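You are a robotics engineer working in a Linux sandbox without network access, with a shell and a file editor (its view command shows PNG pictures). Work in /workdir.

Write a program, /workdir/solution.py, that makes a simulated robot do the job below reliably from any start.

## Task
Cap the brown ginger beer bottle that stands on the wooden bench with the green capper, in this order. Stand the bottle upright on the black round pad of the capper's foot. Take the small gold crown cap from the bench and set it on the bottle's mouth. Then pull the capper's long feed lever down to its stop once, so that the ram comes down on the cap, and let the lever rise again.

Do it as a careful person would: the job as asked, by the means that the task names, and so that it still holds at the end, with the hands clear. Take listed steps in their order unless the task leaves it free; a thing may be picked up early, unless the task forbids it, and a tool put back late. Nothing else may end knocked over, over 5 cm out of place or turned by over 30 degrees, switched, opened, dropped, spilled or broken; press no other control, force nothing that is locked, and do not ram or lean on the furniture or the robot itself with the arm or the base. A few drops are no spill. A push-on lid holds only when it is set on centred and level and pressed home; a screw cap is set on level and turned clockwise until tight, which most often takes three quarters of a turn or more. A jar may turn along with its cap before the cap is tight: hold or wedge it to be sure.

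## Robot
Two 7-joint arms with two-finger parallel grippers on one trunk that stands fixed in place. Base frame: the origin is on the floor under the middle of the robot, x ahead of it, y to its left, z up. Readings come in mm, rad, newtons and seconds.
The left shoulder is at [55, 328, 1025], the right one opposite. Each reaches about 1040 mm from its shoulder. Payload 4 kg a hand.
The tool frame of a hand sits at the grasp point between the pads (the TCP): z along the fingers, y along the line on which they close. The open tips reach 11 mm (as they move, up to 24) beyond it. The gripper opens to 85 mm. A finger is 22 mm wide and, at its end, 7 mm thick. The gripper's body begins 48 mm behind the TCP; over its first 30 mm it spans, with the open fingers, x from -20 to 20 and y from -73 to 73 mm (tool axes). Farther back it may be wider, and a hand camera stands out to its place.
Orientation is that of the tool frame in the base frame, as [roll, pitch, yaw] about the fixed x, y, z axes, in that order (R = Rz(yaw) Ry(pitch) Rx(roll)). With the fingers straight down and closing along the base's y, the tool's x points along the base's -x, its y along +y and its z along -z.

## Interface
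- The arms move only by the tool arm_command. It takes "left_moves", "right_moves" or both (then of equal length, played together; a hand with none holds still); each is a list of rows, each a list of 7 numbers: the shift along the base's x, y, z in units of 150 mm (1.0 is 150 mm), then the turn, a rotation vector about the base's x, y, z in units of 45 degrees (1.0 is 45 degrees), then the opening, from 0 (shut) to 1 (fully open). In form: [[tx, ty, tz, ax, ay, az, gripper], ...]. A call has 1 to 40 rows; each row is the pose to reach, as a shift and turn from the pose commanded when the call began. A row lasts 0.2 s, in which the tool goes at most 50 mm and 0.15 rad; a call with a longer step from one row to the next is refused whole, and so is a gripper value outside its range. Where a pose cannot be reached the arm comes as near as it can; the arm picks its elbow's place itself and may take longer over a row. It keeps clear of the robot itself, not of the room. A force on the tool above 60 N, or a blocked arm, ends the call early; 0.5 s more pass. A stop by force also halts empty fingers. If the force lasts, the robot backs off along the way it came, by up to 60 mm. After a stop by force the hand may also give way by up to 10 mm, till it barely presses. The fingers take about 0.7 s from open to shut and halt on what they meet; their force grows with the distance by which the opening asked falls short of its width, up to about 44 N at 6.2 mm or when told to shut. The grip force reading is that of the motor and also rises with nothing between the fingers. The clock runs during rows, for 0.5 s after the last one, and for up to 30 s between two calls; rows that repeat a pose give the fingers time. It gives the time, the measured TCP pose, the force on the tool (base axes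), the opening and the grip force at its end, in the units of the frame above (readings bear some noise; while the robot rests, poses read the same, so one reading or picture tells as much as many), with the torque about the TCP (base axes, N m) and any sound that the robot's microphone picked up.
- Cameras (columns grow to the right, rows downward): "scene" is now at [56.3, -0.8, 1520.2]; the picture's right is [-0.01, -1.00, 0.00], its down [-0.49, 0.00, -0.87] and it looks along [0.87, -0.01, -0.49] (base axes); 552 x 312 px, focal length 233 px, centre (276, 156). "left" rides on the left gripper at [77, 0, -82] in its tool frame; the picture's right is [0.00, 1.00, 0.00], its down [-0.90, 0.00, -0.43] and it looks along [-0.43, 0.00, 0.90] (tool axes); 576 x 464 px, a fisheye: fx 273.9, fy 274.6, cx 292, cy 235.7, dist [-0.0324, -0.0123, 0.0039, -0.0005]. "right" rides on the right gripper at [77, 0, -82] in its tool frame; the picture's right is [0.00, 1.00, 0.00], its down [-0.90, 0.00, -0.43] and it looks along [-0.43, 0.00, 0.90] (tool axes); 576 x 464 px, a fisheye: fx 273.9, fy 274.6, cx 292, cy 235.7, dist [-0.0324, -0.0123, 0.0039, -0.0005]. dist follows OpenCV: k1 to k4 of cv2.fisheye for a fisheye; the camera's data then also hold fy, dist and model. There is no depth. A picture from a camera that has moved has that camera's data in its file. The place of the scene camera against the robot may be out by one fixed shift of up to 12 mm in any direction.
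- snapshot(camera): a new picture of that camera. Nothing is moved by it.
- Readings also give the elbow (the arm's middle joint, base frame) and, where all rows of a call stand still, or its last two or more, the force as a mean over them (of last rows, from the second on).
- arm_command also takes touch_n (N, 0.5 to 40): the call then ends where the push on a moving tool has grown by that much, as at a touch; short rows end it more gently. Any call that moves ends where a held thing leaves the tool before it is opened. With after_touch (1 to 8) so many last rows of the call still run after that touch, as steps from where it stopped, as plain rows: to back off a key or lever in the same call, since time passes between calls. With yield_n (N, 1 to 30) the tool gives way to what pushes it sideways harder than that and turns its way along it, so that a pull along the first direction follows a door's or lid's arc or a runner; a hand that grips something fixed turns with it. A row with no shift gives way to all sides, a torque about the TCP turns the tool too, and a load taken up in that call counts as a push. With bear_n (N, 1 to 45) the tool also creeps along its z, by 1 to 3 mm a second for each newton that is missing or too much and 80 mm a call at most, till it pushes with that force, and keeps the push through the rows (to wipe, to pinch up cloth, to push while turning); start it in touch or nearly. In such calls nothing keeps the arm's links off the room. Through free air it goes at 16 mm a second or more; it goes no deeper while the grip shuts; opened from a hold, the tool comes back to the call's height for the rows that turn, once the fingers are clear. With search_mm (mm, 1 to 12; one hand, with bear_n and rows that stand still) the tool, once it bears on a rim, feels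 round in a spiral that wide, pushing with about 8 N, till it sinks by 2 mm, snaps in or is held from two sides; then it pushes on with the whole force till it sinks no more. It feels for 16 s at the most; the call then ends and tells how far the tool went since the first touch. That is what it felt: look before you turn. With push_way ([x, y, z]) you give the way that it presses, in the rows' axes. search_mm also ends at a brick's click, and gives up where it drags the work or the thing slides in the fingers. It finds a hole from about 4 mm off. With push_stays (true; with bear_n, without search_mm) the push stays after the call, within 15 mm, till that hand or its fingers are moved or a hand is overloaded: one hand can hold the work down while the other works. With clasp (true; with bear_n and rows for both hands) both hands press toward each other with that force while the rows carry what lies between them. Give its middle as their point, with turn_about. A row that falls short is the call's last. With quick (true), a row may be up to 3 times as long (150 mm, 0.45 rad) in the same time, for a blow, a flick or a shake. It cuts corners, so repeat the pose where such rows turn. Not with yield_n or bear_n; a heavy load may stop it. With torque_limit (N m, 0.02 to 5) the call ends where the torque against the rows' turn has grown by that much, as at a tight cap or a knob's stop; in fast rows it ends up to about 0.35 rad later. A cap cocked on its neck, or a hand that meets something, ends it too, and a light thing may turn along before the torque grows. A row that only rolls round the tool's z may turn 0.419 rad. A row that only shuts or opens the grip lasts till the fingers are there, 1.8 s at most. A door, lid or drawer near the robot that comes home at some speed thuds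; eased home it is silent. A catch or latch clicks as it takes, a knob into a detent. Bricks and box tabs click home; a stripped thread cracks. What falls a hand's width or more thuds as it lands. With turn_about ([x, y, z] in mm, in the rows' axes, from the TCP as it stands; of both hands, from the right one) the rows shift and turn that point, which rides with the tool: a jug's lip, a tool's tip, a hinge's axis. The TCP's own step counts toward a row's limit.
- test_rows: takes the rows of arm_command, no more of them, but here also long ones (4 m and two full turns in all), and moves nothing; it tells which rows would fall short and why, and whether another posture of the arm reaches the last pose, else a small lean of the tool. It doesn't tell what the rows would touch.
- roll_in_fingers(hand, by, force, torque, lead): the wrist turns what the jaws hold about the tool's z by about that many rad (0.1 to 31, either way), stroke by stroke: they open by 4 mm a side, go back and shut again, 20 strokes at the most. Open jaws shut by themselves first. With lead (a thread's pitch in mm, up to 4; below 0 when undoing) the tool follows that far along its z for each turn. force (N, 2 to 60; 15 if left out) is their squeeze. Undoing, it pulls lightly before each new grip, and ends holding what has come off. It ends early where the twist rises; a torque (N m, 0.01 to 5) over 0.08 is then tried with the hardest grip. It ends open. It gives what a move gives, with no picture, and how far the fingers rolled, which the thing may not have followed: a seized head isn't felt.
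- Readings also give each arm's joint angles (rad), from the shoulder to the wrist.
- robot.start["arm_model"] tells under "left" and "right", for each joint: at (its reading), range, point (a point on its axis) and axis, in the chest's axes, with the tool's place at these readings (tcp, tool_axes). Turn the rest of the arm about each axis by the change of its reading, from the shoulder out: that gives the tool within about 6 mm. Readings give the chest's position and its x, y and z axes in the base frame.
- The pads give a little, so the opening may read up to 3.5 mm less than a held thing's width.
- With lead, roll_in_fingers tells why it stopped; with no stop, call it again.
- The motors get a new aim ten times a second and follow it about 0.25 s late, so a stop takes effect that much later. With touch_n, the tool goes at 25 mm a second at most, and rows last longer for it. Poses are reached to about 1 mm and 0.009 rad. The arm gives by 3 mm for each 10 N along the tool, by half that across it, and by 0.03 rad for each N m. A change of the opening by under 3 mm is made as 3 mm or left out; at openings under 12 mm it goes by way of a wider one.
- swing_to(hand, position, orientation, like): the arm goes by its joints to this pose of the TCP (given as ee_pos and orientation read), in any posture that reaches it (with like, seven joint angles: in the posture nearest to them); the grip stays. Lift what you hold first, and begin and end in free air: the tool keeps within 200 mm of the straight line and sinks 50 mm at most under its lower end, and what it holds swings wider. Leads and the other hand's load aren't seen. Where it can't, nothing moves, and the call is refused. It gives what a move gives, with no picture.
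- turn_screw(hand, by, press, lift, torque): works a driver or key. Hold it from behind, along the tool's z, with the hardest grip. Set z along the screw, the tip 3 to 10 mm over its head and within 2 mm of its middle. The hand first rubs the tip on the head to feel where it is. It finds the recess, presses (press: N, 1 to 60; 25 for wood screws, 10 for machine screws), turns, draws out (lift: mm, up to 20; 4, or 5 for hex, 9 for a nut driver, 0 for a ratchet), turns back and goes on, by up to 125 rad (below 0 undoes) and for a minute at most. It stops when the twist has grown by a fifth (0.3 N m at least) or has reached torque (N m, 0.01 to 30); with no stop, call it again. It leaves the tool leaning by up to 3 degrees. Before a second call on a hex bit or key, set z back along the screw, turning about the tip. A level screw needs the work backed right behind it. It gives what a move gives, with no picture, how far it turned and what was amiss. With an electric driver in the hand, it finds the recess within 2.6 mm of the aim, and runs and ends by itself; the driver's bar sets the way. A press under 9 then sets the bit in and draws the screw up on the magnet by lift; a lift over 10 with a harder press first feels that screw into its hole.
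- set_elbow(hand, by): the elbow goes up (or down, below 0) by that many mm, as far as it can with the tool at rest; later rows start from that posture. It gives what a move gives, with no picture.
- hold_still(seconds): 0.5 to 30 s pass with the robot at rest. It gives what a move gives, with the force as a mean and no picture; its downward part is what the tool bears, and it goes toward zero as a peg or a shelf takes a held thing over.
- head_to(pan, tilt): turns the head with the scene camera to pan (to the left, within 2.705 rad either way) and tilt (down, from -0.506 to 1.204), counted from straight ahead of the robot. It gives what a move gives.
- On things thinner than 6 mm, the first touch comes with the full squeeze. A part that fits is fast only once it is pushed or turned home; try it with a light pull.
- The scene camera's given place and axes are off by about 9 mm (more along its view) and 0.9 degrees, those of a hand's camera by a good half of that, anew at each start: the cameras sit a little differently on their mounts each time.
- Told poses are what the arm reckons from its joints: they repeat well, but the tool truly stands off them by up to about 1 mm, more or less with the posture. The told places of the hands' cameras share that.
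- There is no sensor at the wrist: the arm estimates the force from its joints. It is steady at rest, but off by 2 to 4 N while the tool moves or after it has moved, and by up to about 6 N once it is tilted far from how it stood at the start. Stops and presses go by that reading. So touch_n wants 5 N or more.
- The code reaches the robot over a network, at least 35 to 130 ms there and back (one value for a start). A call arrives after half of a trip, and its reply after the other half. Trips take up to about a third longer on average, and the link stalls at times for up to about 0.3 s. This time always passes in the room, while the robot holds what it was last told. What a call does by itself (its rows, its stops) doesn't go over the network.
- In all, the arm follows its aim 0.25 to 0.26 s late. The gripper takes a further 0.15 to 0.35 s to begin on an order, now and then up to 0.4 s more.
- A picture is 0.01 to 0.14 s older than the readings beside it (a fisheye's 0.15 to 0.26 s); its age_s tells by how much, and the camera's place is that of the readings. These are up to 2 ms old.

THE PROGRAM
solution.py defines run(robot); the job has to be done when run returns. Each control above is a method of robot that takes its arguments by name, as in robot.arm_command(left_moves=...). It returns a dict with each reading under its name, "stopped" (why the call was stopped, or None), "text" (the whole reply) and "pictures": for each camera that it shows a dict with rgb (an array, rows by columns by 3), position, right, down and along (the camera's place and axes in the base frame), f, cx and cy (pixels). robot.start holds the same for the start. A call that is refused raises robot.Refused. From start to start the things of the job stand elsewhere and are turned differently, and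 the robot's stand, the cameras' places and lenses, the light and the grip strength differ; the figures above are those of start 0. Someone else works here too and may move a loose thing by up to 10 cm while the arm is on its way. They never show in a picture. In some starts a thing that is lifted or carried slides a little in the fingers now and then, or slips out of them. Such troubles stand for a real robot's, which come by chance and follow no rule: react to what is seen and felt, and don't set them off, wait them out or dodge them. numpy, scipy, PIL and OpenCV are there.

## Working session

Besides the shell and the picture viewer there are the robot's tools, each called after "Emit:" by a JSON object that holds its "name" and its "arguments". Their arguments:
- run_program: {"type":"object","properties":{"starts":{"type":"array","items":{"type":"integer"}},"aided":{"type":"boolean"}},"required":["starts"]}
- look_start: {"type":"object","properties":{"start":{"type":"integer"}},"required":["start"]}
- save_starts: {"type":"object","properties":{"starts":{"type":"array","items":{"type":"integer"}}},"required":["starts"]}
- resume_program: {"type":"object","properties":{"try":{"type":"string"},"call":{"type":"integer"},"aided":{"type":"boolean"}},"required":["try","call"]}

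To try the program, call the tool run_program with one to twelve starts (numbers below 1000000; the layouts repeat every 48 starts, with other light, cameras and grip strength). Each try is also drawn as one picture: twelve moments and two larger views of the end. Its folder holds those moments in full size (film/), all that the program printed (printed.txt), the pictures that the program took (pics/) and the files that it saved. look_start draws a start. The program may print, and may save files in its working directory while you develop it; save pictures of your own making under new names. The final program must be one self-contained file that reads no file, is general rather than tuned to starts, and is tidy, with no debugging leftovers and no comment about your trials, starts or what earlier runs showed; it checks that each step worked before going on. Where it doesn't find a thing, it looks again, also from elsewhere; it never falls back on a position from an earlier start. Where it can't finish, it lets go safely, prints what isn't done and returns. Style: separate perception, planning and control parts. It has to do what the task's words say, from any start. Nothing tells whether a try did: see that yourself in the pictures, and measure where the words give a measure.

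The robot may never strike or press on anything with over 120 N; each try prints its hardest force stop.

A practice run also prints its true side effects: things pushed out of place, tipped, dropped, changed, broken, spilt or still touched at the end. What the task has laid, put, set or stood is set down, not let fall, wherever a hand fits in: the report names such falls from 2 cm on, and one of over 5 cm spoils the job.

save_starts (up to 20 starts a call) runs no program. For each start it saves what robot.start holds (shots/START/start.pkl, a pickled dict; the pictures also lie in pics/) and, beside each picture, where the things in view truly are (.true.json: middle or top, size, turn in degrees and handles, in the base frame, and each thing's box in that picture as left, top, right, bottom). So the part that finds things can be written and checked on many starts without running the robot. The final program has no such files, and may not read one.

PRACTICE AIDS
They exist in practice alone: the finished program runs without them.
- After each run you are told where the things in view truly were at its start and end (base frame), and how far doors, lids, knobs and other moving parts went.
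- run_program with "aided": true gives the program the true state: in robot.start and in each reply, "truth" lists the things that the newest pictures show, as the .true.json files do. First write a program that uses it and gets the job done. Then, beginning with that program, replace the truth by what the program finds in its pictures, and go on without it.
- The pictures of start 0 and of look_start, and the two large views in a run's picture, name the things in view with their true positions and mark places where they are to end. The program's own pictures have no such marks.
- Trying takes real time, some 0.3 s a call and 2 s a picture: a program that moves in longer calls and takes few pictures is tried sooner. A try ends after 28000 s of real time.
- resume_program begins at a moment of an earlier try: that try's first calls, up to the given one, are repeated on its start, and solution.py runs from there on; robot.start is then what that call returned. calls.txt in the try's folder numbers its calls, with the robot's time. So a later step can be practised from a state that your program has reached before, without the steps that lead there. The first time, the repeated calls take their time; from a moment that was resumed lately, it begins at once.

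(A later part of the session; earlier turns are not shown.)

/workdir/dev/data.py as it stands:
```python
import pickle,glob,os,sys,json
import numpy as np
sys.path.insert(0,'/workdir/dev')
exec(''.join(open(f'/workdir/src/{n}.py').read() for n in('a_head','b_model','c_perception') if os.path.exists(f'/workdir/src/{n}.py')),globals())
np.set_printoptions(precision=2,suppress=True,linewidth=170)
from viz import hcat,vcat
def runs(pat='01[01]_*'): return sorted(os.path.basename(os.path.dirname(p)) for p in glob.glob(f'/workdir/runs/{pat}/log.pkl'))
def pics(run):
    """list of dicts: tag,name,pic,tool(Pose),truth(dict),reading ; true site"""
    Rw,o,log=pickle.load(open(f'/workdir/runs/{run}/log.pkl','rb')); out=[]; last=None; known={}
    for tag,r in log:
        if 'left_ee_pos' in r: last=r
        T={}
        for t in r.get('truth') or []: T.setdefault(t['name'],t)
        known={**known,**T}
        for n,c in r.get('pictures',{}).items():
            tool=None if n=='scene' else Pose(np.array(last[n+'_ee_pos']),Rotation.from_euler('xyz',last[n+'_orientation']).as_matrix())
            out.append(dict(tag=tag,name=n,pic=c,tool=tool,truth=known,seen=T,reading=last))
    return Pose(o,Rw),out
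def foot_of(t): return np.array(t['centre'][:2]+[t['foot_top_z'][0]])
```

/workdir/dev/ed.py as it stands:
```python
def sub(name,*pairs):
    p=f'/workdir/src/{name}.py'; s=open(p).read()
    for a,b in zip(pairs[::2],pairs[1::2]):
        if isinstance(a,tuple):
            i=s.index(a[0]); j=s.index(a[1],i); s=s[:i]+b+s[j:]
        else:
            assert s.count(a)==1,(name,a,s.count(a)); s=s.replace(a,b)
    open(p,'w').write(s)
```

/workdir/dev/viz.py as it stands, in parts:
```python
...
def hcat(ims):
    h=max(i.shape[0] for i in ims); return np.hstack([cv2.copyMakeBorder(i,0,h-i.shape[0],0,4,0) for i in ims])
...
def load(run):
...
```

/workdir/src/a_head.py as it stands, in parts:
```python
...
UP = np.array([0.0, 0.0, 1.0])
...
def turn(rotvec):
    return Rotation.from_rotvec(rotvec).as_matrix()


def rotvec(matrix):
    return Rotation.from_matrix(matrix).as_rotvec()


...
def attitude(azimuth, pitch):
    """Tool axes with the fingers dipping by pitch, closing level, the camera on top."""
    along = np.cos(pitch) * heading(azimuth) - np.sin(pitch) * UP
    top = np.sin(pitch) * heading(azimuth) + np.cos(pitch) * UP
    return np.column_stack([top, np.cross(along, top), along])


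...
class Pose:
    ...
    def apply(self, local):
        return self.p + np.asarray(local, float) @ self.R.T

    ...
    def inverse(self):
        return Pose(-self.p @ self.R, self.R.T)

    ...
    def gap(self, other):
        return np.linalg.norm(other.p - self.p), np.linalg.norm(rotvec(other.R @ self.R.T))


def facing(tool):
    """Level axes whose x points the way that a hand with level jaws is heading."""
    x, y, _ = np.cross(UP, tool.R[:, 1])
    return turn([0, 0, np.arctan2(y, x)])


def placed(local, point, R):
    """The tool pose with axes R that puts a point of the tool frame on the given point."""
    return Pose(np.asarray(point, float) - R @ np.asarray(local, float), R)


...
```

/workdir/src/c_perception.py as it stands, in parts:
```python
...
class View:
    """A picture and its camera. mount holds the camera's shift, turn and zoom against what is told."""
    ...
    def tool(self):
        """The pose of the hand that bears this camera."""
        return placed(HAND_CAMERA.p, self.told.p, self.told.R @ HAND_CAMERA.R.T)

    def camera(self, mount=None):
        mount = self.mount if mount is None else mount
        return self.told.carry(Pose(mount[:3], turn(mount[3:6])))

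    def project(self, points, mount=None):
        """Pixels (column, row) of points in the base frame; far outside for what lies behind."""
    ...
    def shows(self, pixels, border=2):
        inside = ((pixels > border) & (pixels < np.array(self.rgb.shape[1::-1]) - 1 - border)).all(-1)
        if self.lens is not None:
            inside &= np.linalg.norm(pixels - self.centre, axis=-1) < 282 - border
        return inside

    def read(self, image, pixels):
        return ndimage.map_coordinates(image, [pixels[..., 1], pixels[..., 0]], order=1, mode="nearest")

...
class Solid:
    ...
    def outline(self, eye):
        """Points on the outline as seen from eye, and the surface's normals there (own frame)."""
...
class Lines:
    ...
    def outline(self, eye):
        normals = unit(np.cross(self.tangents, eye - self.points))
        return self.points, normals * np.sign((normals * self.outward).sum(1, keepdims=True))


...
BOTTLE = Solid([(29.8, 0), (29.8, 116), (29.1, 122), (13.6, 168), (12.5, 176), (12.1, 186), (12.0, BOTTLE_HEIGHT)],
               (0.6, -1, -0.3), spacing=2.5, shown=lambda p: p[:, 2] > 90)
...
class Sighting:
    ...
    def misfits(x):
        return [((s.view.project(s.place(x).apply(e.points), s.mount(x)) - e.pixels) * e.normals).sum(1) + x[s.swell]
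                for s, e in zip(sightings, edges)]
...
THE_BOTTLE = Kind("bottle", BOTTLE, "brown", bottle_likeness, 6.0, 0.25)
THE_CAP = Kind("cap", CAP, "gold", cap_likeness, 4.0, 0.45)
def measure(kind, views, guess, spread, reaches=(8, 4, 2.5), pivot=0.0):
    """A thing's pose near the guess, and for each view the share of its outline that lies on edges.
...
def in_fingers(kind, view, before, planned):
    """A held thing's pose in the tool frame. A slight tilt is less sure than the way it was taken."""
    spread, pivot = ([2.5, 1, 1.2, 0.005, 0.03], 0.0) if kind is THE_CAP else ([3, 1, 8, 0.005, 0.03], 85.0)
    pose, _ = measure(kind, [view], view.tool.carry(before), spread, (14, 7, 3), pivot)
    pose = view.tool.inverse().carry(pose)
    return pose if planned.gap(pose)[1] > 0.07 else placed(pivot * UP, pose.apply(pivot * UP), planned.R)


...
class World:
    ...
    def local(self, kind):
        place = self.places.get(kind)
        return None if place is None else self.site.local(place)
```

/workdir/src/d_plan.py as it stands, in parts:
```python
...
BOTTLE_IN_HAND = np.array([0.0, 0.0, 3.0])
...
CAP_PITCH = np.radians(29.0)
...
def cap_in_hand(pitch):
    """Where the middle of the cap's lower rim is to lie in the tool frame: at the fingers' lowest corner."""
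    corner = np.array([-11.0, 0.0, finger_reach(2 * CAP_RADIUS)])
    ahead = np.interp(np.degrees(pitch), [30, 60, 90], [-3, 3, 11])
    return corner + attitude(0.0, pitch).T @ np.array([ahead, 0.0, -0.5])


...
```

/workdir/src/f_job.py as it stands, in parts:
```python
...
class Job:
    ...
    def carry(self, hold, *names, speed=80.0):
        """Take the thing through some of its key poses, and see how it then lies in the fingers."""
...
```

```bash
cd /workdir/dev; python lg.py 013_start18 35 68 | grep -v follow; python lg.py 013_start21 43 82 | grep -v follow; sed -n 24,32p ../runs/013_start1/calls.txt | cut -c1-200; python - <<'EOF'
from data import *
Rw,o,log=pickle.load(open('/workdir/runs/013_start1/log.pkl','rb'))
print(log[31][1]['stopped']); print(log[26][1]['text'][:900])
EOF
```

```text
35 snapshot:set_cap<set_cap           tle[  -1.   -1. 1029.]t0 cap[-145.  -66.  908.]t0
36 arm_command:arrive<arrive         r t83.7 p[ -88.7    0.4 1118.4] F[-3.  3. -0.] w44.5 n1
38 snapshot:come_to<fetch             tle[  -1.   -1. 1029.]t0 cap[-145.  -66.  908.]t0
40 snapshot:come_to<fetch             tle[  -1.   -1. 1029.]t0 cap[-145.  -66.  908.]t0
41 arm_command:come_to<fetch         r t92.8 p[-160.7  -61.2  953.5] F[-2.  2. -3.] w44.5 n6
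42 snapshot:come_to<fetch             tle[  -1.   -1. 1029.]t0 cap[-145.  -66.  908.]t0 in[-31.   0.  37.]
43 arm_command:slide_cap<fetch       r t94.6 p[-160.8  -61.1  953.9] F[-2.  2. -3.] w0.0 n1
44 arm_command:slide_cap<fetch       r t98.2 p[-160.4  -60.5  933.2] F[-1.  2. -1.] w0.0 n14 STOP  the force on the tool changed b
45 arm_command:slide_cap<fetch       r t101.6 p[-124.3 -130.8  932.7] F[-1.  4. -1.] w0.0 n14
46 arm_command:slide_cap<fetch       r t103.6 p[-125.8 -131.2 1004.1] F[-1.  3. -1.] w0.0 n7
47 arm_command:arrive<arrive         r t106.2 p[-125.6 -130.8 1003.9] F[-1.  4. -1.] w44.5 n1
49 snapshot:come_to<fetch             tle[  -1.   -1. 1029.]t0 cap[-144.  -66.  908.]t0
50 snapshot:seek<come_to              tle[  -1.   -1. 1029.]t0 cap[-144.  -66.  908.]t0
51 snapshot:seek<come_to              tle[  -1.   -1. 1029.]t0 cap[-144.  -66.  908.]t0
52 snapshot:seek<come_to              tle[  -1.   -1. 1029.]t0 cap[-144.  -66.  908.]t0
54 snapshot:come_to<fetch             tle[  -1.   -1. 1029.]t0 cap[-144.  -66.  908.]t0
56 snapshot:come_to<fetch             tle[  -1.   -1. 1029.]t0 cap[-144.  -66.  908.]t0
57 arm_command:come_to<fetch         r t117.9 p[-159.4  -62.9  953. ] F[-1.  3. -1.] w44.5 n6
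58 snapshot:come_to<fetch             tle[  -1.   -1. 1029.]t0 cap[-144.  -66.  908.]t0 in[-31.  -0.  36.]
59 arm_command:slide_cap<fetch       r t119.4 p[-159.4  -62.8  953.4] F[-1.  3. -1.] w0.0 n1
60 arm_command:slide_cap<fetch       r t122.8 p[-158.3  -61.6  933. ] F[-2.  3.  3.] w0.0 n14
61 arm_command:slide_cap<fetch       r t126.0 p[-124.6 -129.   933. ] F[-2.  5.  4.] w0.0 n13
62 arm_command:slide_cap<fetch       r t128.0 p[-125.2 -130.2 1004.2] F[-2.  3. -1.] w0.0 n7
63 arm_command:arrive<arrive         r t130.4 p[-125.2 -130.2 1003.8] F[-2.  2. -1.] w44.1 n1
65 snapshot:come_to<fetch             tle[  -1.   -1. 1029.]t0 cap[-112. -127.  908.]t0
66 arm_command:come_to<fetch         r t134.2 p[-123.5 -123.5  938.7] F[-2.  1. -1.] w44.1 n7
67 snapshot:come_to<fetch             tle[  -1.   -1. 1029.]t0 cap[-112. -127.  908.]t0 in[-21.   1.  26.]
68 arm_command:take<take             r t135.5 p[-124.2 -123.7  934.5] F[-1.  2. -1.] w44.1 n3
43 snapshot:set_cap<set_cap           tle[   1.    1. 1029.]t0 cap[-152.   28.  908.]t0
44 arm_command:arrive<arrive         r t86.9 p[ -71.    49.8 1119.5] F[-0.  3. -2.] w44.5 n1
46 snapshot:come_to<fetch             tle[   1.    1. 1029.]t0 cap[-152.   28.  908.]t0
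50 snapshot:come_to<fetch             tle[   1.    1. 1029.]t0 cap[-152.   28.  908.]t0
51 arm_command:come_to<fetch         r t110.0 p[-154.3   27.5  959.3] F[ 0.  0. -0.] w44.5 n6
52 snapshot:come_to<fetch             tle[   1.    1. 1029.]t0 cap[-152.   28.  908.]t0
53 arm_command:slide_cap<fetch       r t111.5 p[-154.2   27.5  959.4] F[ 0.  0. -0.] w0.0 n1
54 arm_command:slide_cap<fetch       r t114.9 p[-153.6   27.4  938.1] F[ 0. -0.  0.] w0.0 n14 STOP  the force on the tool changed b
55 arm_command:slide_cap<fetch       r t118.2 p[-195.1   93.7  938.2] F[ 0. -1. -1.] w0.0 n14
56 arm_command:slide_cap<fetch       r t120.2 p[-195.    93.6 1008.3] F[ 1.  0. -3.] w0.0 n7
57 arm_command:arrive<arrive         r t122.3 p[-195.1   93.6 1008.1] F[ 1.  0. -3.] w44.5 n1
59 snapshot:come_to<fetch             tle[   1.    1. 1029.]t0 cap[-156.   33.  908.]t0
67 arm_command:survey<come_to        l t166.7 p[-198.9  180.6 1245.3] F[-2. -1. -0.] w85.1 n3
68 snapshot:survey<come_to            tle[   1.    1. 1029.]t0 cap[-156.   33.  908.]t0
69 arm_command:survey<come_to        l t169.4 p[-240.3  221.7 1187.7] F[ 0. -2. -2.] w85.1 n10
70 snapshot:survey<come_to            tle[   1.    1. 1029.]t0 cap[-156.   33.  908.]t0
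71 arm_command:survey<come_to        l t172.0 p[-190.2  171.1 1229.2] F[-0.  1. -0.] w85.1 n10
72 snapshot:survey<come_to            tle[   1.    1. 1029.]t0 cap[-156.   33.  908.]t0
73 arm_command:arrive<arrive         l t174.4 p[-190.2  171.2 1229.3] F[-0.  0. -0.] w44.5 n1
79 snapshot:come_to<fetch             tle[   1.    1. 1029.]t0 cap[-156.   33.  908.]t0
80 arm_command:come_to<fetch         l t190.8 p[-167.6   39.7  938.8] F[-2.  1. -1.] w44.5 n7
81 snapshot:come_to<fetch             tle[   1.    1. 1029.]t0 cap[-156.   33.  908.]t0 in[-20.  -0.  27.]
82 arm_command:take<take             l t192.1 p[-169.1   39.1  933.8] F[ 0. -1.  1.] w44.5 n3
24 57.0 s arm_command
25 57.1 s snapshot
26 62.5 s arm_command
27 62.6 s snapshot
28 65.2 s arm_command
29 65.3 s snapshot
30 66.5 s arm_command
31 67.8 s arm_command
32 69.0 s arm_command
stopped in row 4 (right hand): the force on the tool changed by as much as was asked; the commanded pose now lies on the row's line, as far along as the tool got
time_s: 62.5
left_ee_pos: [373.0, 335.8, 1129.2]
left_orientation: [3.142, 0.0, -3.14]
left_wrist_force: [1.6, 1.4, -0.4]
left_mean force: [1.57, 1.31, -0.48]
left_wrist_torque: [-0.14, 0.31, 0.12]
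left_gripper_width: 85.1
left_finger_force: 0.0
left_joint angles: [-1.862, -0.257, -1.454, 1.567, -0.255, 1.604, -2.74]
left_elbow: [82.1, 218.9, 1430.1]
right_ee_pos: [523.9, -374.8, 1032.0]
right_orientation: [-3.136, -1.143, 0.614]
right_wrist_force: [-0.7, 4.7, 13.7]
right_mean force: [-0.66, 4.75, 13.58]
right_wrist_torque: [0.21, -0.29, 0.05]
right_gripper_width: 60.8
right_finger_force: 28.5
right_joint angles: [-0.056, 0.436, 0.887, 2.238, -1.557, 1.464, 2.499]
right_elbow: [242.2, -348.1, 1403.9]
right joints allow a turn about the tool's z of: [5.411, -0.524]
chest position: [-0.4, 0.3, 1024.7]
chest axes: [[1.0, 0.0, 0.0003], [0.0, 1.0, -0.0002], [-0.0003, 0.0002, 1.0]]
head pan, t
```

```bash
cd /workdir/dev; cat > t_seat.py <<'EOF'
from data import *
for run in runs(sys.argv[1]):
    Rw,o,log=pickle.load(open(f'/workdir/runs/{run}/log.pkl','rb')); S=Pose(o,Rw); inh=None; last=None
    def pose(r,h): return Pose(np.array(r[h+'_ee_pos']),Rotation.from_euler('xyz',r[h+'_orientation']).as_matrix())
    for i,(tag,r) in enumerate(log):
        kw=r.get('kw',{})
        if 'left_moves' in kw: h='left'
        if 'right_moves' in kw: h='right'
        if tag=='snapshot:carry<set_cap':
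            T={t['name']:t for t in r['truth']}
            if 'crown cap' in T: inh=pose(last,h).local(T['crown cap']['centre']); b=np.array(T['ginger beer bottle']['centre'])
        if tag=='arm_command:set_cap<set_cap' and kw.get('touch_n'):
            z0=pose(last,h).p[2]; P=pose(r,h); rows=np.array(kw[h+'_moves'])
            print(run,i,'in',inh.round(1),'cap-bottle',(S.R.T@(P.apply(inh)-b)).round(1),'went',round(P.p[2]-z0,1),'stop' if r['stopped'] else '',r['stopped'] and r['stopped'][11:17],'F0',last[h+'_wrist_force'][2],'F',r[h+'_wrist_force'][2], 'w',r[h+'_gripper_width'])
        if 'left_ee_pos' in r: last=r
EOF
python t_seat.py '01[23]_*'
```

```text
012_start2 53 in [-9.2  0.  20. ] cap-bottle [  1.1   1.2 104. ] went -2.6 stop row 6  F0 -0.6 F 1.2 w 34.0
012_start8 51 in [-7.7 -0.8 21.4] cap-bottle [  1.2   0.3 104.2] went -2.9 stop row 5  F0 0.0 F 0.8 w 32.5
013_start11 81 in [-6.3  1.6 23.6] cap-bottle [  1.8  -2.9 104.9] went -1.0 stop row 3  F0 1.0 F 0.5 w 32.4Traceback (most recent call last):
  File "/workdir/dev/t_seat.py", line 11, in <module>
    if 'crown cap' in T: inh=pose(last,h).local(T['crown cap']['centre']); b=np.array(T['ginger beer bottle']['centre'])
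                                                                                      ~^^^^^^^^^^^^^^^^^^^^^^
KeyError: 'ginger beer bottle'
```

```bash
cd /workdir/dev; python - <<'EOF'
s=open('t_seat.py').read()
s=s.replace("""            T={t['name']:t for t in r['truth']}
            if 'crown cap' in T: inh=pose(last,h).local(T['crown cap']['centre']); b=np.array(T['ginger beer bottle']['centre'])
""","""            T={t['name']:t for t in r['truth']}
            if 'crown cap' in T: inh=pose(last,h).local(T['crown cap']['centre'])
        for t in r.get('truth') or []:
            if t['name']=='ginger beer bottle' and 'snap' in tag: b=np.array(t['centre'])
""")
open('t_seat.py','w').write(s)
EOF
python t_seat.py '01[23]_*'
cat > t_hand.py <<'EOF'
"""in_fingers against truth"""
from data import *
exec(open('/workdir/src/d_plan.py').read())
for run in runs(sys.argv[1]):
    S,P=pics(run); p,R,mounts=pickle.load(open(f'/workdir/runs/{run}/mounts.pkl','rb')); out=[]
    for c in P:
        if c['tag']!='snapshot:carry<set_cap' or 'crown cap' not in c['seen']: continue
        v=View(c['pic'],mounts[c['name']]); planned=Pose(cap_in_hand(CAP_PITCH),attitude(0,CAP_PITCH).T)
        e=in_fingers(THE_CAP,v,planned,planned); t=v.tool.local(c['seen']['crown cap']['centre'])
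        out.append(planned.R.T@(e.apply(3.4*UP)-t))
    print(run,'est-true (level: ahead,left,up)',np.array(out).round(1).tolist(), 'true-plan',(planned.R.T@(t-planned.apply(3.4*UP))).round(1) if out else '')
EOF
python t_hand.py '01[23]_*'
```

```text
012_start2 53 in [-9.2  0.  20. ] cap-bottle [  1.1   1.2 104. ] went -2.6 stop row 6  F0 -0.6 F 1.2 w 34.0
012_start8 51 in [-7.7 -0.8 21.4] cap-bottle [  1.2   0.3 104.2] went -2.9 stop row 5  F0 0.0 F 0.8 w 32.5
013_start11 81 in [-6.3  1.6 23.6] cap-bottle [  1.8  -2.9 104.9] went -1.0 stop row 3  F0 1.0 F 0.5 w 32.4
013_start11 107 in [-9.4  1.8 19.8] cap-bottle [  1.2  -2.8 104.1] went -1.4 stop row 3  F0 -0.9 F 0.4 w 32.0
013_start18 79 in [-8.7 -0.  19.9] cap-bottle [  0.2   0.7 104.1] went -3.2 stop row 6  F0 -0.5 F 0.5 w 33.9
013_start21 93 in [-7.8 -0.5 20.5] cap-bottle [  1.9  -0.2 104.5] went -1.5 stop row 5  F0 -1.4 F -0.8 w 33.4
013_start24 59 in [-9.6 -0.6 20.6] cap-bottle [  0.4  -0.8 104. ] went -2.3 stop row 5  F0 0.0 F 1.5 w 32.1
013_start29 65 in [-8.5 -0.4 19.9] cap-bottle [  1.3  -0.5 104.3] went -2.0 stop row 5  F0 1.4 F 1.8 w 33.9
013_start32 62 in [-8.8  1.3 21.4] cap-bottle [  0.3  -1.6 104.5] went -1.9 stop row 6  F0 -1.5 F -1.3 w 33.6
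013_start33 64 in [-7.8  0.2 19.5] cap-bottle [  1.5   0.2 104.2] went -3.2 stop row 5  F0 -3.9 F -3.4 w 32.0
012_start2 est-true (level: ahead,left,up) [[-0.7, -0.0, -0.4], [-0.5, 0.0, -1.0], [-0.5, -0.6, -0.6]] true-plan [0.6 0.1 0.8]
012_start8 est-true (level: ahead,left,up) [[-0.4, -0.5, -1.3], [-0.8, -0.2, -1.2], [-0.3, -1.0, -2.2]] true-plan [1.4 0.8 2.3]
013_start1 est-true (level: ahead,left,up) [] true-plan 
013_start11 est-true (level: ahead,left,up) [[-0.1, 1.5, -1.2], [-0.3, 0.8, -2.1], [-0.4, 1.3, -0.9], [0.1, 0.8, -0.5], [-0.0, 0.9, -1.1], [-0.2, 1.5, -1.0]] true-plan [-0.1 -1.4  0.6]
013_start18 est-true (level: ahead,left,up) [[-0.8, 0.2, -1.1], [-0.2, 0.9, -0.2], [-0.6, -0.0, -1.3]] true-plan [ 0.5 -0.   1.3]
013_start21 est-true (level: ahead,left,up) [[-1.5, -0.2, -1.0], [-1.4, -0.4, -1.2], [-1.0, -0.6, -1.4]] true-plan [1.6 0.4 1.9]
013_start24 est-true (level: ahead,left,up) [[-0.3, -0.6, 0.4], [0.1, -0.2, 0.1], [-0.0, -0.3, -0.1]] true-plan [0.2 0.4 0.3]
013_start29 est-true (level: ahead,left,up) [[-0.7, -0.7, -0.1], [-0.6, -0.3, -1.1], [-0.1, -0.6, -1.6]] true-plan [0.4 0.6 1.6]
013_start32 est-true (level: ahead,left,up) [[-2.4, 0.9, -1.0], [-1.8, 1.3, -0.8], [-1.2, 1.8, -0.9]] true-plan [ 1.4 -1.6  0.6]
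013_start33 est-true (level: ahead,left,up) [[1.0, 1.5, -2.1], [0.4, 1.0, -3.0], [0.7, 0.7, -3.0]] true-plan [ 0.3 -0.8  2.7]
```

```bash
cd /workdir; cat src/a_head.py > solution.py; cat >> solution.py <<'EOF'
import pickle
np.set_printoptions(precision=1,suppress=True,linewidth=170)
def run(robot):
    Rw,o,log=pickle.load(open('/workdir/runs/013_start1/log.pkl','rb')); S=Pose(o,Rw)
    rows=np.array(log[26][1]['kw']['right_moves']); last=np.zeros(7)
    for k in range(0,22,2):
        part=rows[k:k+2].copy(); part[:,:6]-=last[:6]; last=rows[k+1]
        r=robot.arm_command(right_moves=part.tolist()); s=robot.snapshot(camera='right')
        P=Pose(np.array(r['right_ee_pos']),Rotation.from_euler('xyz',r['right_orientation']).as_matrix())
        t=next(t for t in s['truth'] if t['name']=='ginger beer bottle')
        print(k,r['time_s'],S.local(P.p).round(),r['right_wrist_force'],r['right_gripper_width'],S.local(t['centre']).round(),t['tilt'],r['stopped'],r.get('sound'))
EOF
```

```text
(no output)
```

Emit:
{"name": "resume_program", "arguments": {"try": "013_start1", "call": 25, "aided": true}}

```text
start 1: the program ran to its end; ended at 69 s after 22 calls; force stops 0; side effects: ginger bottle tipped; ginger bottle is still touched; picture: runs/014_start1/film.png
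truly, at the start (base frame, mm): ginger beer bottle middle [411.0, -59.0, 1011.0], turned -173.0 degrees; bottle capper foot top [590.0, -330.0, 923.0], turned -90.0 degrees; crown cap middle [562.0, -518.0, 908.0], turned 144.0 degrees; left ginger beer bottle's neck top [411.0, -59.0, 1111.0], turned -173.0 degrees; bottle capper lever middle [594.0, -363.0, 1378.0], turned to -0.0 degrees (shut 0.0, open 85.0); gingham jar cover middle [448.0, 367.0, 906.0], its own corners [[531.0, 445.0, 906.0], [374.0, 450.0, 906.0], [366.0, 293.0, 906.0], [524.0, 288.0, 906.0]], 100% lying open; capper ram middle [590.0, -330.0, 1232.0], slid to -0.0 (shut 0.0, open 50.0); fruit press plate middle [550.0, 80.0, 1250.0], slid to 0.0 (shut 0.0, open 172.0); fruit press crank middle [502.0, 80.0, 1312.0], turned to 0.0 degrees (shut 0.0, open 360.0); ice cream maker lid middle [697.0, 470.0, 1073.0], turned to -0.0 degrees (shut 0.0, open 100.0); gingham jar cover middle [448.0, 607.0, 905.0], its own corners [[524.0, 692.0, 906.0], [367.0, 683.0, 906.0], [373.0, 526.0, 906.0], [531.0, 535.0, 906.0]], 100% lying open; ice cream paddle middle [700.0, 470.0, 1010.0], turned to -0.0 degrees (shut 0.0, open 360.0); can crusher ram middle [550.0, -670.0, 1166.0], slid to -0.0 (shut 0.0, open 115.0); ice cream maker middle [696.0, 470.0, 986.0], turned -90.0 degrees; food tin middle [86.0, -576.0, 895.0], turned 173.0 degrees
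truly, at the end (base frame, mm): ginger beer bottle middle [534.0, -369.0, 1022.0], turned 168.0 degrees; bottle capper foot top [590.0, -330.0, 923.0], turned -90.0 degrees; left ginger beer bottle's neck top [489.0, -416.0, 1098.0], turned 168.0 degrees; bottle capper lever middle [594.0, -363.0, 1378.0], turned to -0.0 degrees (shut 0.0, open 85.0); capper ram middle [590.0, -330.0, 1232.0], slid to -0.0 (shut 0.0, open 50.0); gingham jar cover middle [448.0, 367.0, 906.0], its own corners [[531.0, 445.0, 906.0], [374.0, 450.0, 906.0], [366.0, 293.0, 906.0], [524.0, 288.0, 906.0]], 100% lying open; can crusher ram middle [550.0, -670.0, 1166.0], slid to -0.0 (shut 0.0, open 115.0); fruit press plate middle [550.0, 80.0, 1250.0], slid to 0.0 (shut 0.0, open 172.0); fruit press crank middle [502.0, 80.0, 1312.0], turned to 0.0 degrees (shut 0.0, open 360.0); strawberry middle [768.0, -158.0, 924.0], turned -90.0 degrees; strawberry middle [745.0, -130.0, 925.0], turned -178.0 degrees; ice cream maker lid middle [697.0, 470.0, 1073.0], turned to -0.0 degrees (shut 0.0, open 100.0); gingham jar cover middle [448.0, 607.0, 905.0], its own corners [[524.0, 692.0, 906.0], [367.0, 683.0, 906.0], [373.0, 526.0, 906.0], [531.0, 535.0, 906.0]], 100% lying open; berry bowl middle [770.0, -130.0, 926.0], turned -180.0 degrees; ice cream paddle middle [700.0, 470.0, 1010.0], turned to -0.0 degrees (shut 0.0, open 360.0); strawberry middle [766.0, -106.0, 923.0], turned 92.0 degrees
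truly, parts that move: bottle capper lever turns from 0 (shut) to 85 (open) degrees: -0 at the start, -0 to -0 on the way, -0 at the end; capper ram slides from 0 (shut) to 50 (open) mm: -0 at the start, -0 to -0 on the way, -0 at the end; fruit press plate slides from 0 (shut) to 172 (open) mm: 0 at the start, 0 to 0 on the way, 0 at the end; fruit press crank turns from 0 (shut) to 360 (open) degrees: 0 at the start, 0 to 0 on the way, 0 at the end; ice cream maker lid turns from 0 (shut) to 100 (open) degrees: -0 at the start, -0 to -0 on the way, -0 at the end; ice cream paddle turns from 0 (shut) to 360 (open) degrees: -0 at the start, -0 to -0 on the way, -0 at the end; can crusher ram slides from 0 (shut) to 115 (open) mm: -0 at the start, -0 to -0 on the way, -0 at the end; can crusher lever turns from 0 (shut) to 85 (open) degrees: -0 at the start, -0 to -0 on the way, -0 at the end
0 58.1 [-176.  252. 1023.] [0.1, 1.4, -3.4] 59.2 [-175.  255. 1042.] 0 None None
2 59.2 [-164.  222. 1023.] [0.8, 0.8, -3.7] 59.2 [-163.  225. 1042.] 1 None None
4 60.3 [-155.  194. 1026.] [-1.4, 4.7, 4.9] 60.8 [-152.  199. 1014.] 7 None None
6 61.4 [-143.  164. 1026.] [-0.5, 4.3, 4.7] 60.8 [-140.  168. 1014.] 8 None None
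8 62.4 [-133.  134. 1026.] [-1.5, 5.1, 6.3] 60.8 [-129.  138. 1014.] 8 None None
10 63.5 [-122.  104. 1026.] [0.1, 4.8, 6.0] 60.8 [-118.  108. 1014.] 8 None None
12 64.6 [-111.   74. 1026.] [0.0, 5.0, 5.4] 60.8 [-107.   78. 1014.] 8 None None
14 65.7 [-100.   44. 1025.] [-2.2, 3.3, 2.7] 60.8 [ -95.   48. 1012.] 26 None None
16 66.8 [ -89.   25. 1028.] [1.5, 18.2, 4.6] 60.8 [ -83.   30. 1016.] 36 None None
18 67.9 [ -78.  -16. 1029.] [-4.3, 3.4, 9.5] 60.8 [ -68.   -8. 1020.] 40 None None
20 68.9 [ -66.  -46. 1030.] [-1.3, 5.5, 12.3] 60.8 [ -56.  -39. 1022.] 41 None None
```

```bash
cd /workdir/dev; ls ../runs/014_start1/pics | tr '\n' ' '; cat > /tmp/t.py <<'EOF'
from data import *
from PIL import Image
exec(open('/workdir/src/d_plan.py').read())
p,R,mounts=pickle.load(open('/workdir/runs/013_start1/mounts.pkl','rb')); S=Pose(p,R)
fs=sorted(glob.glob('/workdir/runs/014_start1/pics/*_right.png'))[-11:]
ims=[]
for f in fs[:9]:
    pic=json.load(open(f[:-3]+'json')); pic['rgb']=np.array(Image.open(f).convert('RGB')); v=View(pic,mounts['right'])
    A=attitude(0,np.radians(12)); planned=Pose(BOTTLE_IN_HAND+A.T@(-85*UP),A.T)
    res=[]
    for drop in (0,12,24,34):
        for tilt in (-0.2,0,0.2,0.45):
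            g=v.tool.carry(planned).carry(placed((85+drop)*UP,85*UP,turn([0,tilt,0])))
            pose,sh=measure(THE_BOTTLE,[v],g,[3,2,8,0.03,0.06],(14,7,3),85+drop)
            res.append((round(sh[0],2),drop,tilt,S.local(pose.apply(106*UP)).round(),np.degrees(S.R.T@rotvec(pose.R@facing(v.tool).T)).round()))
    res.sort(key=lambda r:-r[0]); print(os.path.basename(f),*res[:2],[r[0] for r in res[2:8]])
    ims.append(cv2.resize(pic['rgb'][:,:,::-1],None,fx=.55,fy=.55))
cv2.imwrite('/workdir/pics/sheet.png',hcat([ims[0],ims[2],ims[3],ims[7]]))
EOF
PYTHONPATH=. python /tmp/t.py
```

```text
035_right.json 035_right.png 037_right.json 037_right.png 039_right.json 039_right.png 041_right.json 041_right.png 043_right.json 043_right.png 046_right.json 046_right.png 048_right.json 048_right.png 050_right.json 050_right.png 052_right.json 052_right.png 054_right.json 054_right.png 057_right.json 057_right.png 059_right.json 059_right.png Traceback (most recent call last):
  File "/tmp/t.py", line 1, in <module>
    from data import *
  File "/workdir/dev/data.py", line 4, in <module>
    exec(''.join(open(f'/workdir/src/{n}.py').read() for n in('a_head','b_model','c_perception') if os.path.exists(f'/workdir/src/{n}.py')),globals())
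    ~~~~^^^^^^^^^^^^^^^^^^^^^^^^^^^^^^^^^^^^^^^^^^^^^^^^^^^^^^^^^^^^^^^^^^^^^^^^^^^^^^^^^^^^^^^^^^^^^^^^^^^^^^^^^^^^^^^^^^^^^^^^^^^^^^^^^^^^^^^^^^^^^^
  File "<string>", line 12, in <module>
ModuleNotFoundError: No module named 'cv2'
```

View /workdir/pics/sheet.png

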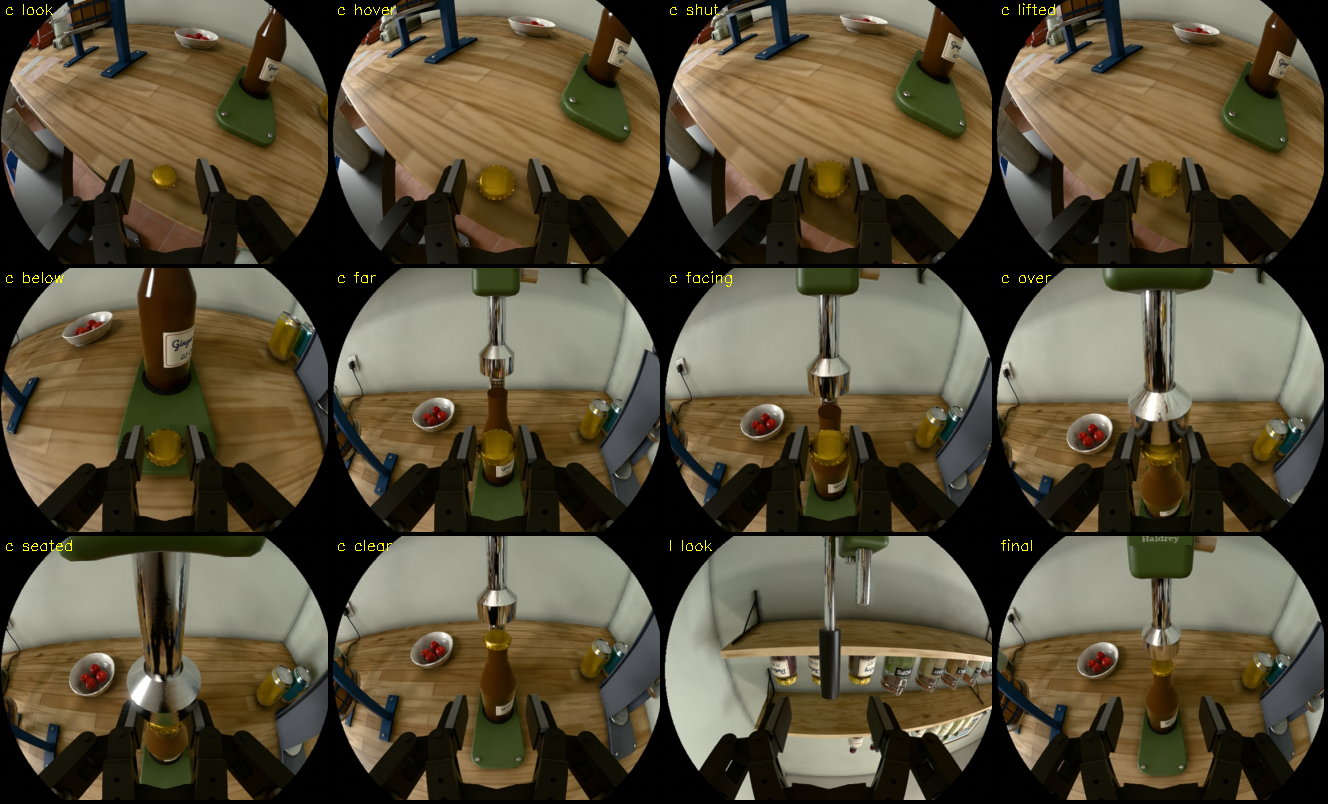

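```bash
cd /workdir/dev; cp /tmp/t.py t_slip.py; python t_slip.py
```

```text
037_right.png (np.float64(0.51), 0, -0.2, array([-175.,  255., 1043.]), array([ 1., -1.,  0.])) (np.float64(0.17), 12, -0.2, array([-175.,  255., 1034.]), array([-1., -0.,  0.])) [np.float64(0.16), np.float64(0.15), np.float64(0.1), np.float64(0.06), np.float64(0.06), np.float64(0.06)]
039_right.png (np.float64(0.48), 0, -0.2, array([-163.,  225., 1042.]), array([-1., -1.,  0.])) (np.float64(0.3), 12, -0.2, array([-163.,  225., 1042.]), array([-0., -0.,  0.])) [np.float64(0.14), np.float64(0.09), np.float64(0.06), np.float64(0.06), np.float64(0.05), np.float64(0.04)]
041_right.png (np.float64(0.22), 24, 0.2, array([-152.,  197., 1018.]), array([-23.,  10.,  -0.])) (np.float64(0.19), 24, -0.2, array([-151.,  198., 1020.]), array([-3.,  2., -0.])) [np.float64(0.17), np.float64(0.16), np.float64(0.16), np.float64(0.16), np.float64(0.16), np.float64(0.14)]
043_right.png (np.float64(0.26), 34, 0, array([-141.,  165., 1013.]), array([-13.,   7.,  -0.])) (np.float64(0.25), 24, 0.2, array([-141.,  166., 1018.]), array([-21.,  10.,   0.])) [np.float64(0.24), np.float64(0.2), np.float64(0.18), np.float64(0.16), np.float64(0.15), np.float64(0.14)]
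046_right.png (np.float64(0.16), 34, 0.2, array([-135.,  132., 1016.]), array([-23.,  14.,   0.])) (np.float64(0.14), 24, 0, array([-130.,  137., 1019.]), array([-13.,   8.,   0.])) [np.float64(0.13), np.float64(0.13), np.float64(0.13), np.float64(0.12), np.float64(0.12), np.float64(0.11)]
048_right.png (np.float64(0.19), 34, -0.2, array([-118.,  107., 1012.]), array([-4.,  1.,  0.])) (np.float64(0.15), 12, 0, array([-118.,  108., 1025.]), array([-12.,   9.,  -0.])) [np.float64(0.15), np.float64(0.15), np.float64(0.14), np.float64(0.13), np.float64(0.13), np.float64(0.12)]
050_right.png (np.float64(0.13), 34, 0.2, array([-113.,   73., 1015.]), array([-21.,  18.,   0.])) (np.float64(0.11), 24, 0, array([-107.,   77., 1020.]), array([-11.,  10.,   0.])) [np.float64(0.09), np.float64(0.09), np.float64(0.09), np.float64(0.09), np.float64(0.08), np.float64(0.08)]
052_right.png (np.float64(0.04), 0, 0.2, array([ -89.,   53., 1045.]), array([-18.,  19.,  -0.])) (np.float64(0.03), 0, -0.2, array([ -95.,   47., 1040.]), array([-3.,  3.,  0.])) [np.float64(0.03), np.float64(0.03), np.float64(0.03), np.float64(0.03), np.float64(0.03), np.float64(0.03)]
054_right.png (np.float64(0.12), 24, 0, array([ -86.,   26., 1022.]), array([-8., 10.,  0.])) (np.float64(0.11), 24, -0.2, array([ -85.,   28., 1021.]), array([1., 2., 0.])) [np.float64(0.1), np.float64(0.08), np.float64(0.08), np.float64(0.08), np.float64(0.08), np.float64(0.07)]
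```

View /workdir/pics/sheet.png

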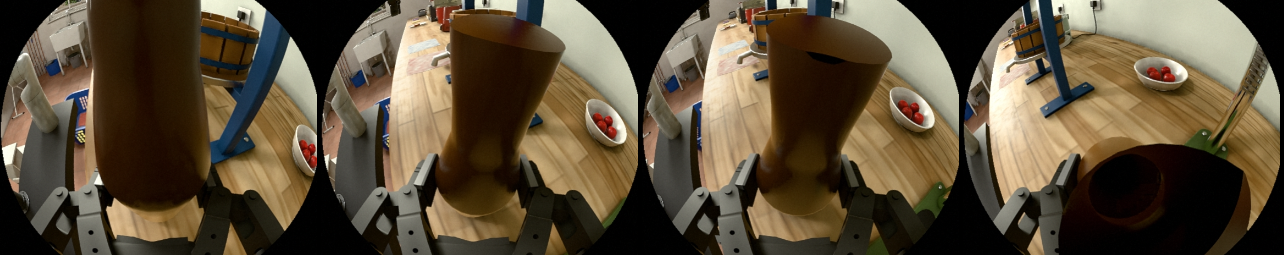

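```bash
cd /workdir/dev; cat > t_slip.py <<'EOF'
from data import *
from PIL import Image
exec(open('/workdir/src/d_plan.py').read())
def plan_of(tool):
    pitch=np.arcsin(-tool.R[2,2]); A=attitude(0,pitch); return Pose(BOTTLE_IN_HAND+A.T@(-85*UP),A.T),round(np.degrees(pitch))
def test(v,before):
    pose,sh=measure(THE_BOTTLE,[v],v.tool.carry(before),[3,1,8,0.005,0.03],(14,7,3),85)
    pose=v.tool.inverse().carry(pose); return pose,sh[0],before.local(pose.apply(85*UP))-85*UP,np.degrees(before.gap(pose)[1])
for run in runs('01[23]_*'):
    S,P=pics(run); p,R,mounts=pickle.load(open(f'/workdir/runs/{run}/mounts.pkl','rb')); s=''
    for c in P:
        if c['tag']!='snapshot:carry<stand_bottle': continue
        v=View(c['pic'],mounts[c['name']]); planned,pitch=plan_of(v.tool); pose,sh,d,a=test(v,planned)
        t=c['seen']['ginger beer bottle']; tr=planned.local(v.tool.local(t['centre']))-106*UP
        s+=f' | {sh:.2f} {d.round()} {a:.0f}° true{tr.round()}'
    print(run,pitch,s)
p,R,mounts=pickle.load(open('/workdir/runs/013_start1/mounts.pkl','rb'))
for f in sorted(glob.glob('/workdir/runs/014_start1/pics/*_right.png'))[-11:]:
    pic=json.load(open(f[:-3]+'json')); pic['rgb']=np.array(Image.open(f).convert('RGB')); v=View(pic,mounts['right'])
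    planned,pitch=plan_of(v.tool); pose,sh,d,a=test(v,planned); print(pitch,f'{sh:.2f} {d.round()} {a:.0f}',end=' | ')
EOF
python t_slip.py
```

```text
012_start2 27  | 0.32 [-1.  0.  0.] 1° true[-1.  0.  1.] | 0.33 [-1.  0.  2.] 0° true[-0. -0.  1.] | 0.25 [-1.  0. -1.] 1° true[-1. -0.  1.]
012_start8 27  | 0.39 [-0.  0.  0.] 1° true[-0.  0.  1.] | 0.43 [0. 0. 0.] 2° true[0. 0. 1.] | 0.42 [ 0.  0. -1.] 1° true[0. 0. 1.]
013_start1 27  | 0.66 [1. 0. 0.] 2° true[ 0. -0.  0.] | 0.03 [ 5. -1. -1.] 0° true[ 10.  -0. -31.] | 0.04 [ 4. -0.  4.] 0° true[ 11.  -0. -30.]
013_start11 27  | 0.45 [ 0.  0. -1.] 1° true[-1. -0.  0.] | 0.26 [ 1.  0. -1.] 2° true[-0.  0.  0.] | 0.33 [ 1.  0. -1.] 2° true[-0.  0. -0.]
013_start18 12  | 0.45 [ 1.  0. -4.] 1° true[-1. -1. -5.] | 0.38 [ 1.  0. -6.] 1° true[-0. -0. -5.] | 0.29 [ 1.  0. -6.] 0° true[-0. -1. -4.]
013_start21 27  | 0.36 [0. 0. 1.] 2° true[-0.  0.  0.] | 0.50 [-0.  0. -3.] 2° true[-1.  1. -4.] | 0.42 [-0. -0. -4.] 2° true[-1.  0. -5.]
013_start24 27  | 0.36 [-2.  0.  0.] 0° true[-1.  0.  1.] | 0.37 [-1.  0.  1.] 1° true[-2.  1.  1.] | 0.41 [-0. -0.  1.] 2° true[-2.  0.  0.]
013_start29 27  | 0.42 [-0.  0. -1.] 1° true[1. 1. 1.] | 0.45 [1. 0. 0.] 2° true[1. 0. 1.] | 0.43 [ 0.  0. -1.] 1° true[-0.  1.  0.]
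013_start32 27  | 0.33 [-0. -0.  0.] 1° true[-0. -2.  1.] | 0.35 [ 0. -0.  3.] 2° true[-0. -2.  1.] | 0.26 [-0. -0.  0.] 1° true[-0. -2.  1.]
013_start33 27  | 0.43 [ 1.  0. -1.] 2° true[-1. -1.  1.] | 0.38 [ 1. -0. -1.] 2° true[-1. -1.  1.] | 0.34 [ 1. -0. -1.] 2° true[-2. -1.  1.]
27 0.56 [1. 0. 0.] 2 | 27 0.52 [2. 0. 0.] 3 | 26 0.12 [ 3. -0. -3.] 1 | 27 0.09 [ 3. -0. -2.] 1 | 27 0.05 [ 2.  0. -1.] 0 | 27 0.12 [ 3. -0.  2.] 0 | 27 0.08 [ 3. -0.  4.] 0 | 27 0.04 [ 0. -0. -4.] 1 | 24 0.03 [ 1.  0. -3.] 0 | 26 0.05 [ 4. -0. -1.] 0 | 25 0.06 [ 4. -1. -1.] 0 | 
```

```bash
cd /workdir/dev; python - <<'EOF'
s=open('t_slip.py').read()
s=s.replace("    pose=v.tool.inverse().carry(pose); return pose,sh[0],","""    def cover(pose):
        pts,n=BOTTLE.outline(pose.local(v.camera().p)); px=v.project(pose.apply(pts-2*n)); k=v.shows(px)&(pts[:,2]>125)
        return v.read(v.brown,px[k]).mean()
    sh=[cover(pose)]
    pose=v.tool.inverse().carry(pose); return pose,sh[0],""")
s=s.replace("runs('01[23]_*')","runs('01[0123]_*')").replace("c['tag']!='snapshot:carry<stand_bottle'","c['tag'] not in('snapshot:carry<stand_bottle',)")
s=s.replace("s+=f' | {sh:.2f} {d.round()} {a:.0f}° true{tr.round()}'","s+=f' {sh:.2f}'").replace("S,P=pics(run); p,R","S,P=pics(run)\n    if not os.path.exists(f'/workdir/runs/{run}/mounts.pkl'): continue\n    p,R").replace("{sh:.2f} {d.round()} {a:.0f}',end","{sh:.2f}',end")
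open('t_slip2.py','w').write(s)
EOF
python t_slip2.py
```

```text
012_start2 27  0.62 0.61 0.70
012_start8 27  0.73 0.71 0.78
013_start1 27  0.65 0.04 0.06
013_start11 27  0.45 0.54 0.54
013_start18 12  0.69 0.86 0.80
013_start21 27  0.74 0.74 0.78
013_start24 27  0.74 0.70 0.72
013_start29 27  0.90 0.74 0.87
013_start32 27  0.66 0.57 0.76
013_start33 27  0.56 0.38 0.55
27 0.49 | 27 0.52 | 26 0.30 | 27 0.30 | 27 0.28 | 27 0.30 | 27 0.26 | 27 0.10 | 24 0.04 | 26 0.00 | 25 0.04 | 
```

```bash
cd /workdir/dev; python - <<'EOF'
from ed import sub
sub('c_perception',"    return x, [((np.abs(off) < 1.5) * e.weights).sum() / max(len(off), 12) for off, e in zip(misfits(x), edges)]",
"    close = max(1.5, reaches[-1] / 2)\n    return x, [((np.abs(off) < close) * e.weights).sum() / max(len(off), 12) for off, e in zip(misfits(x), edges)]")
EOF
sed -i 's/(14,7,3),85/(22,14,8),85/' t_slip.py; python t_slip.py
```

```text
012_start2 27  | 0.41 [-1.  0.  0.] 1° true[-1.  0.  1.] | 0.45 [-0.  0.  1.] 1° true[-0. -0.  1.] | 0.42 [-1.  0. -1.] 1° true[-1. -0.  1.]
012_start8 27  | 0.55 [ 0.  0. -0.] 2° true[-0.  0.  1.] | 0.52 [0. 0. 0.] 2° true[0. 0. 1.] | 0.46 [0. 0. 1.] 1° true[0. 0. 1.]
013_start1 27  | 0.69 [1. 0. 0.] 2° true[ 0. -0.  0.] | 0.10 [ 5. -0. -3.] 1° true[ 10.  -0. -31.] | 0.12 [ 4. -0. -2.] 1° true[ 11.  -0. -30.]
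013_start11 27  | 0.56 [ 0.  0. -1.] 2° true[-1. -0.  0.] | 0.35 [ 0.  0. -4.] 1° true[-0.  0.  0.] | 0.40 [ 1.  0. -1.] 2° true[-0.  0. -0.]
013_start18 12  | 0.60 [ 1.  0. -4.] 2° true[-1. -1. -5.] | 0.52 [ 1. -0. -5.] 2° true[-0. -0. -5.] | 0.38 [ 1.  0. -6.] 0° true[-0. -1. -4.]
013_start21 27  | 0.47 [ 0. -0.  1.] 2° true[-0.  0.  0.] | 0.56 [-0.  0. -3.] 2° true[-1.  1. -4.] | 0.47 [-0. -0. -4.] 2° true[-1.  0. -5.]
013_start24 27  | 0.52 [-1.  0.  0.] 0° true[-1.  0.  1.] | 0.51 [-1. -0.  1.] 1° true[-2.  1.  1.] | 0.55 [-1. -0.  1.] 2° true[-2.  0.  0.]
013_start29 27  | 0.65 [ 0.  0. -1.] 1° true[1. 1. 1.] | 0.55 [ 1.  0. -0.] 2° true[1. 0. 1.] | 0.53 [ 1.  0. -0.] 1° true[-0.  1.  0.]
013_start32 27  | 0.38 [-0. -0. -0.] 1° true[-0. -2.  1.] | 0.38 [-0. -0.  2.] 1° true[-0. -2.  1.] | 0.33 [-0. -0.  1.] 1° true[-0. -2.  1.]
013_start33 27  | 0.45 [ 1.  0. -1.] 2° true[-1. -1.  1.] | 0.38 [ 1.  0. -0.] 2° true[-1. -1.  1.] | 0.38 [ 1.  0. -2.] 2° true[-2. -1.  1.]
27 0.59 [1. 0. 1.] 1 | 27 0.54 [1. 0. 0.] 2 | 26 0.17 [ 2. -0. -2.] 1 | 27 0.17 [ 3. -1.  3.] 1 | 27 0.16 [ 3. -1. -0.] 1 | 27 0.17 [ 3. -1.  3.] 0 | 27 0.11 [ 3. -0.  3.] 1 | 27 0.05 [-1.  0. -1.] 0 | 24 0.12 [ 1. -0. -3.] 0 | 26 0.09 [ 4. -0.  2.] 0 | 25 0.10 [ 4. -1. -4.] 0 | 
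```

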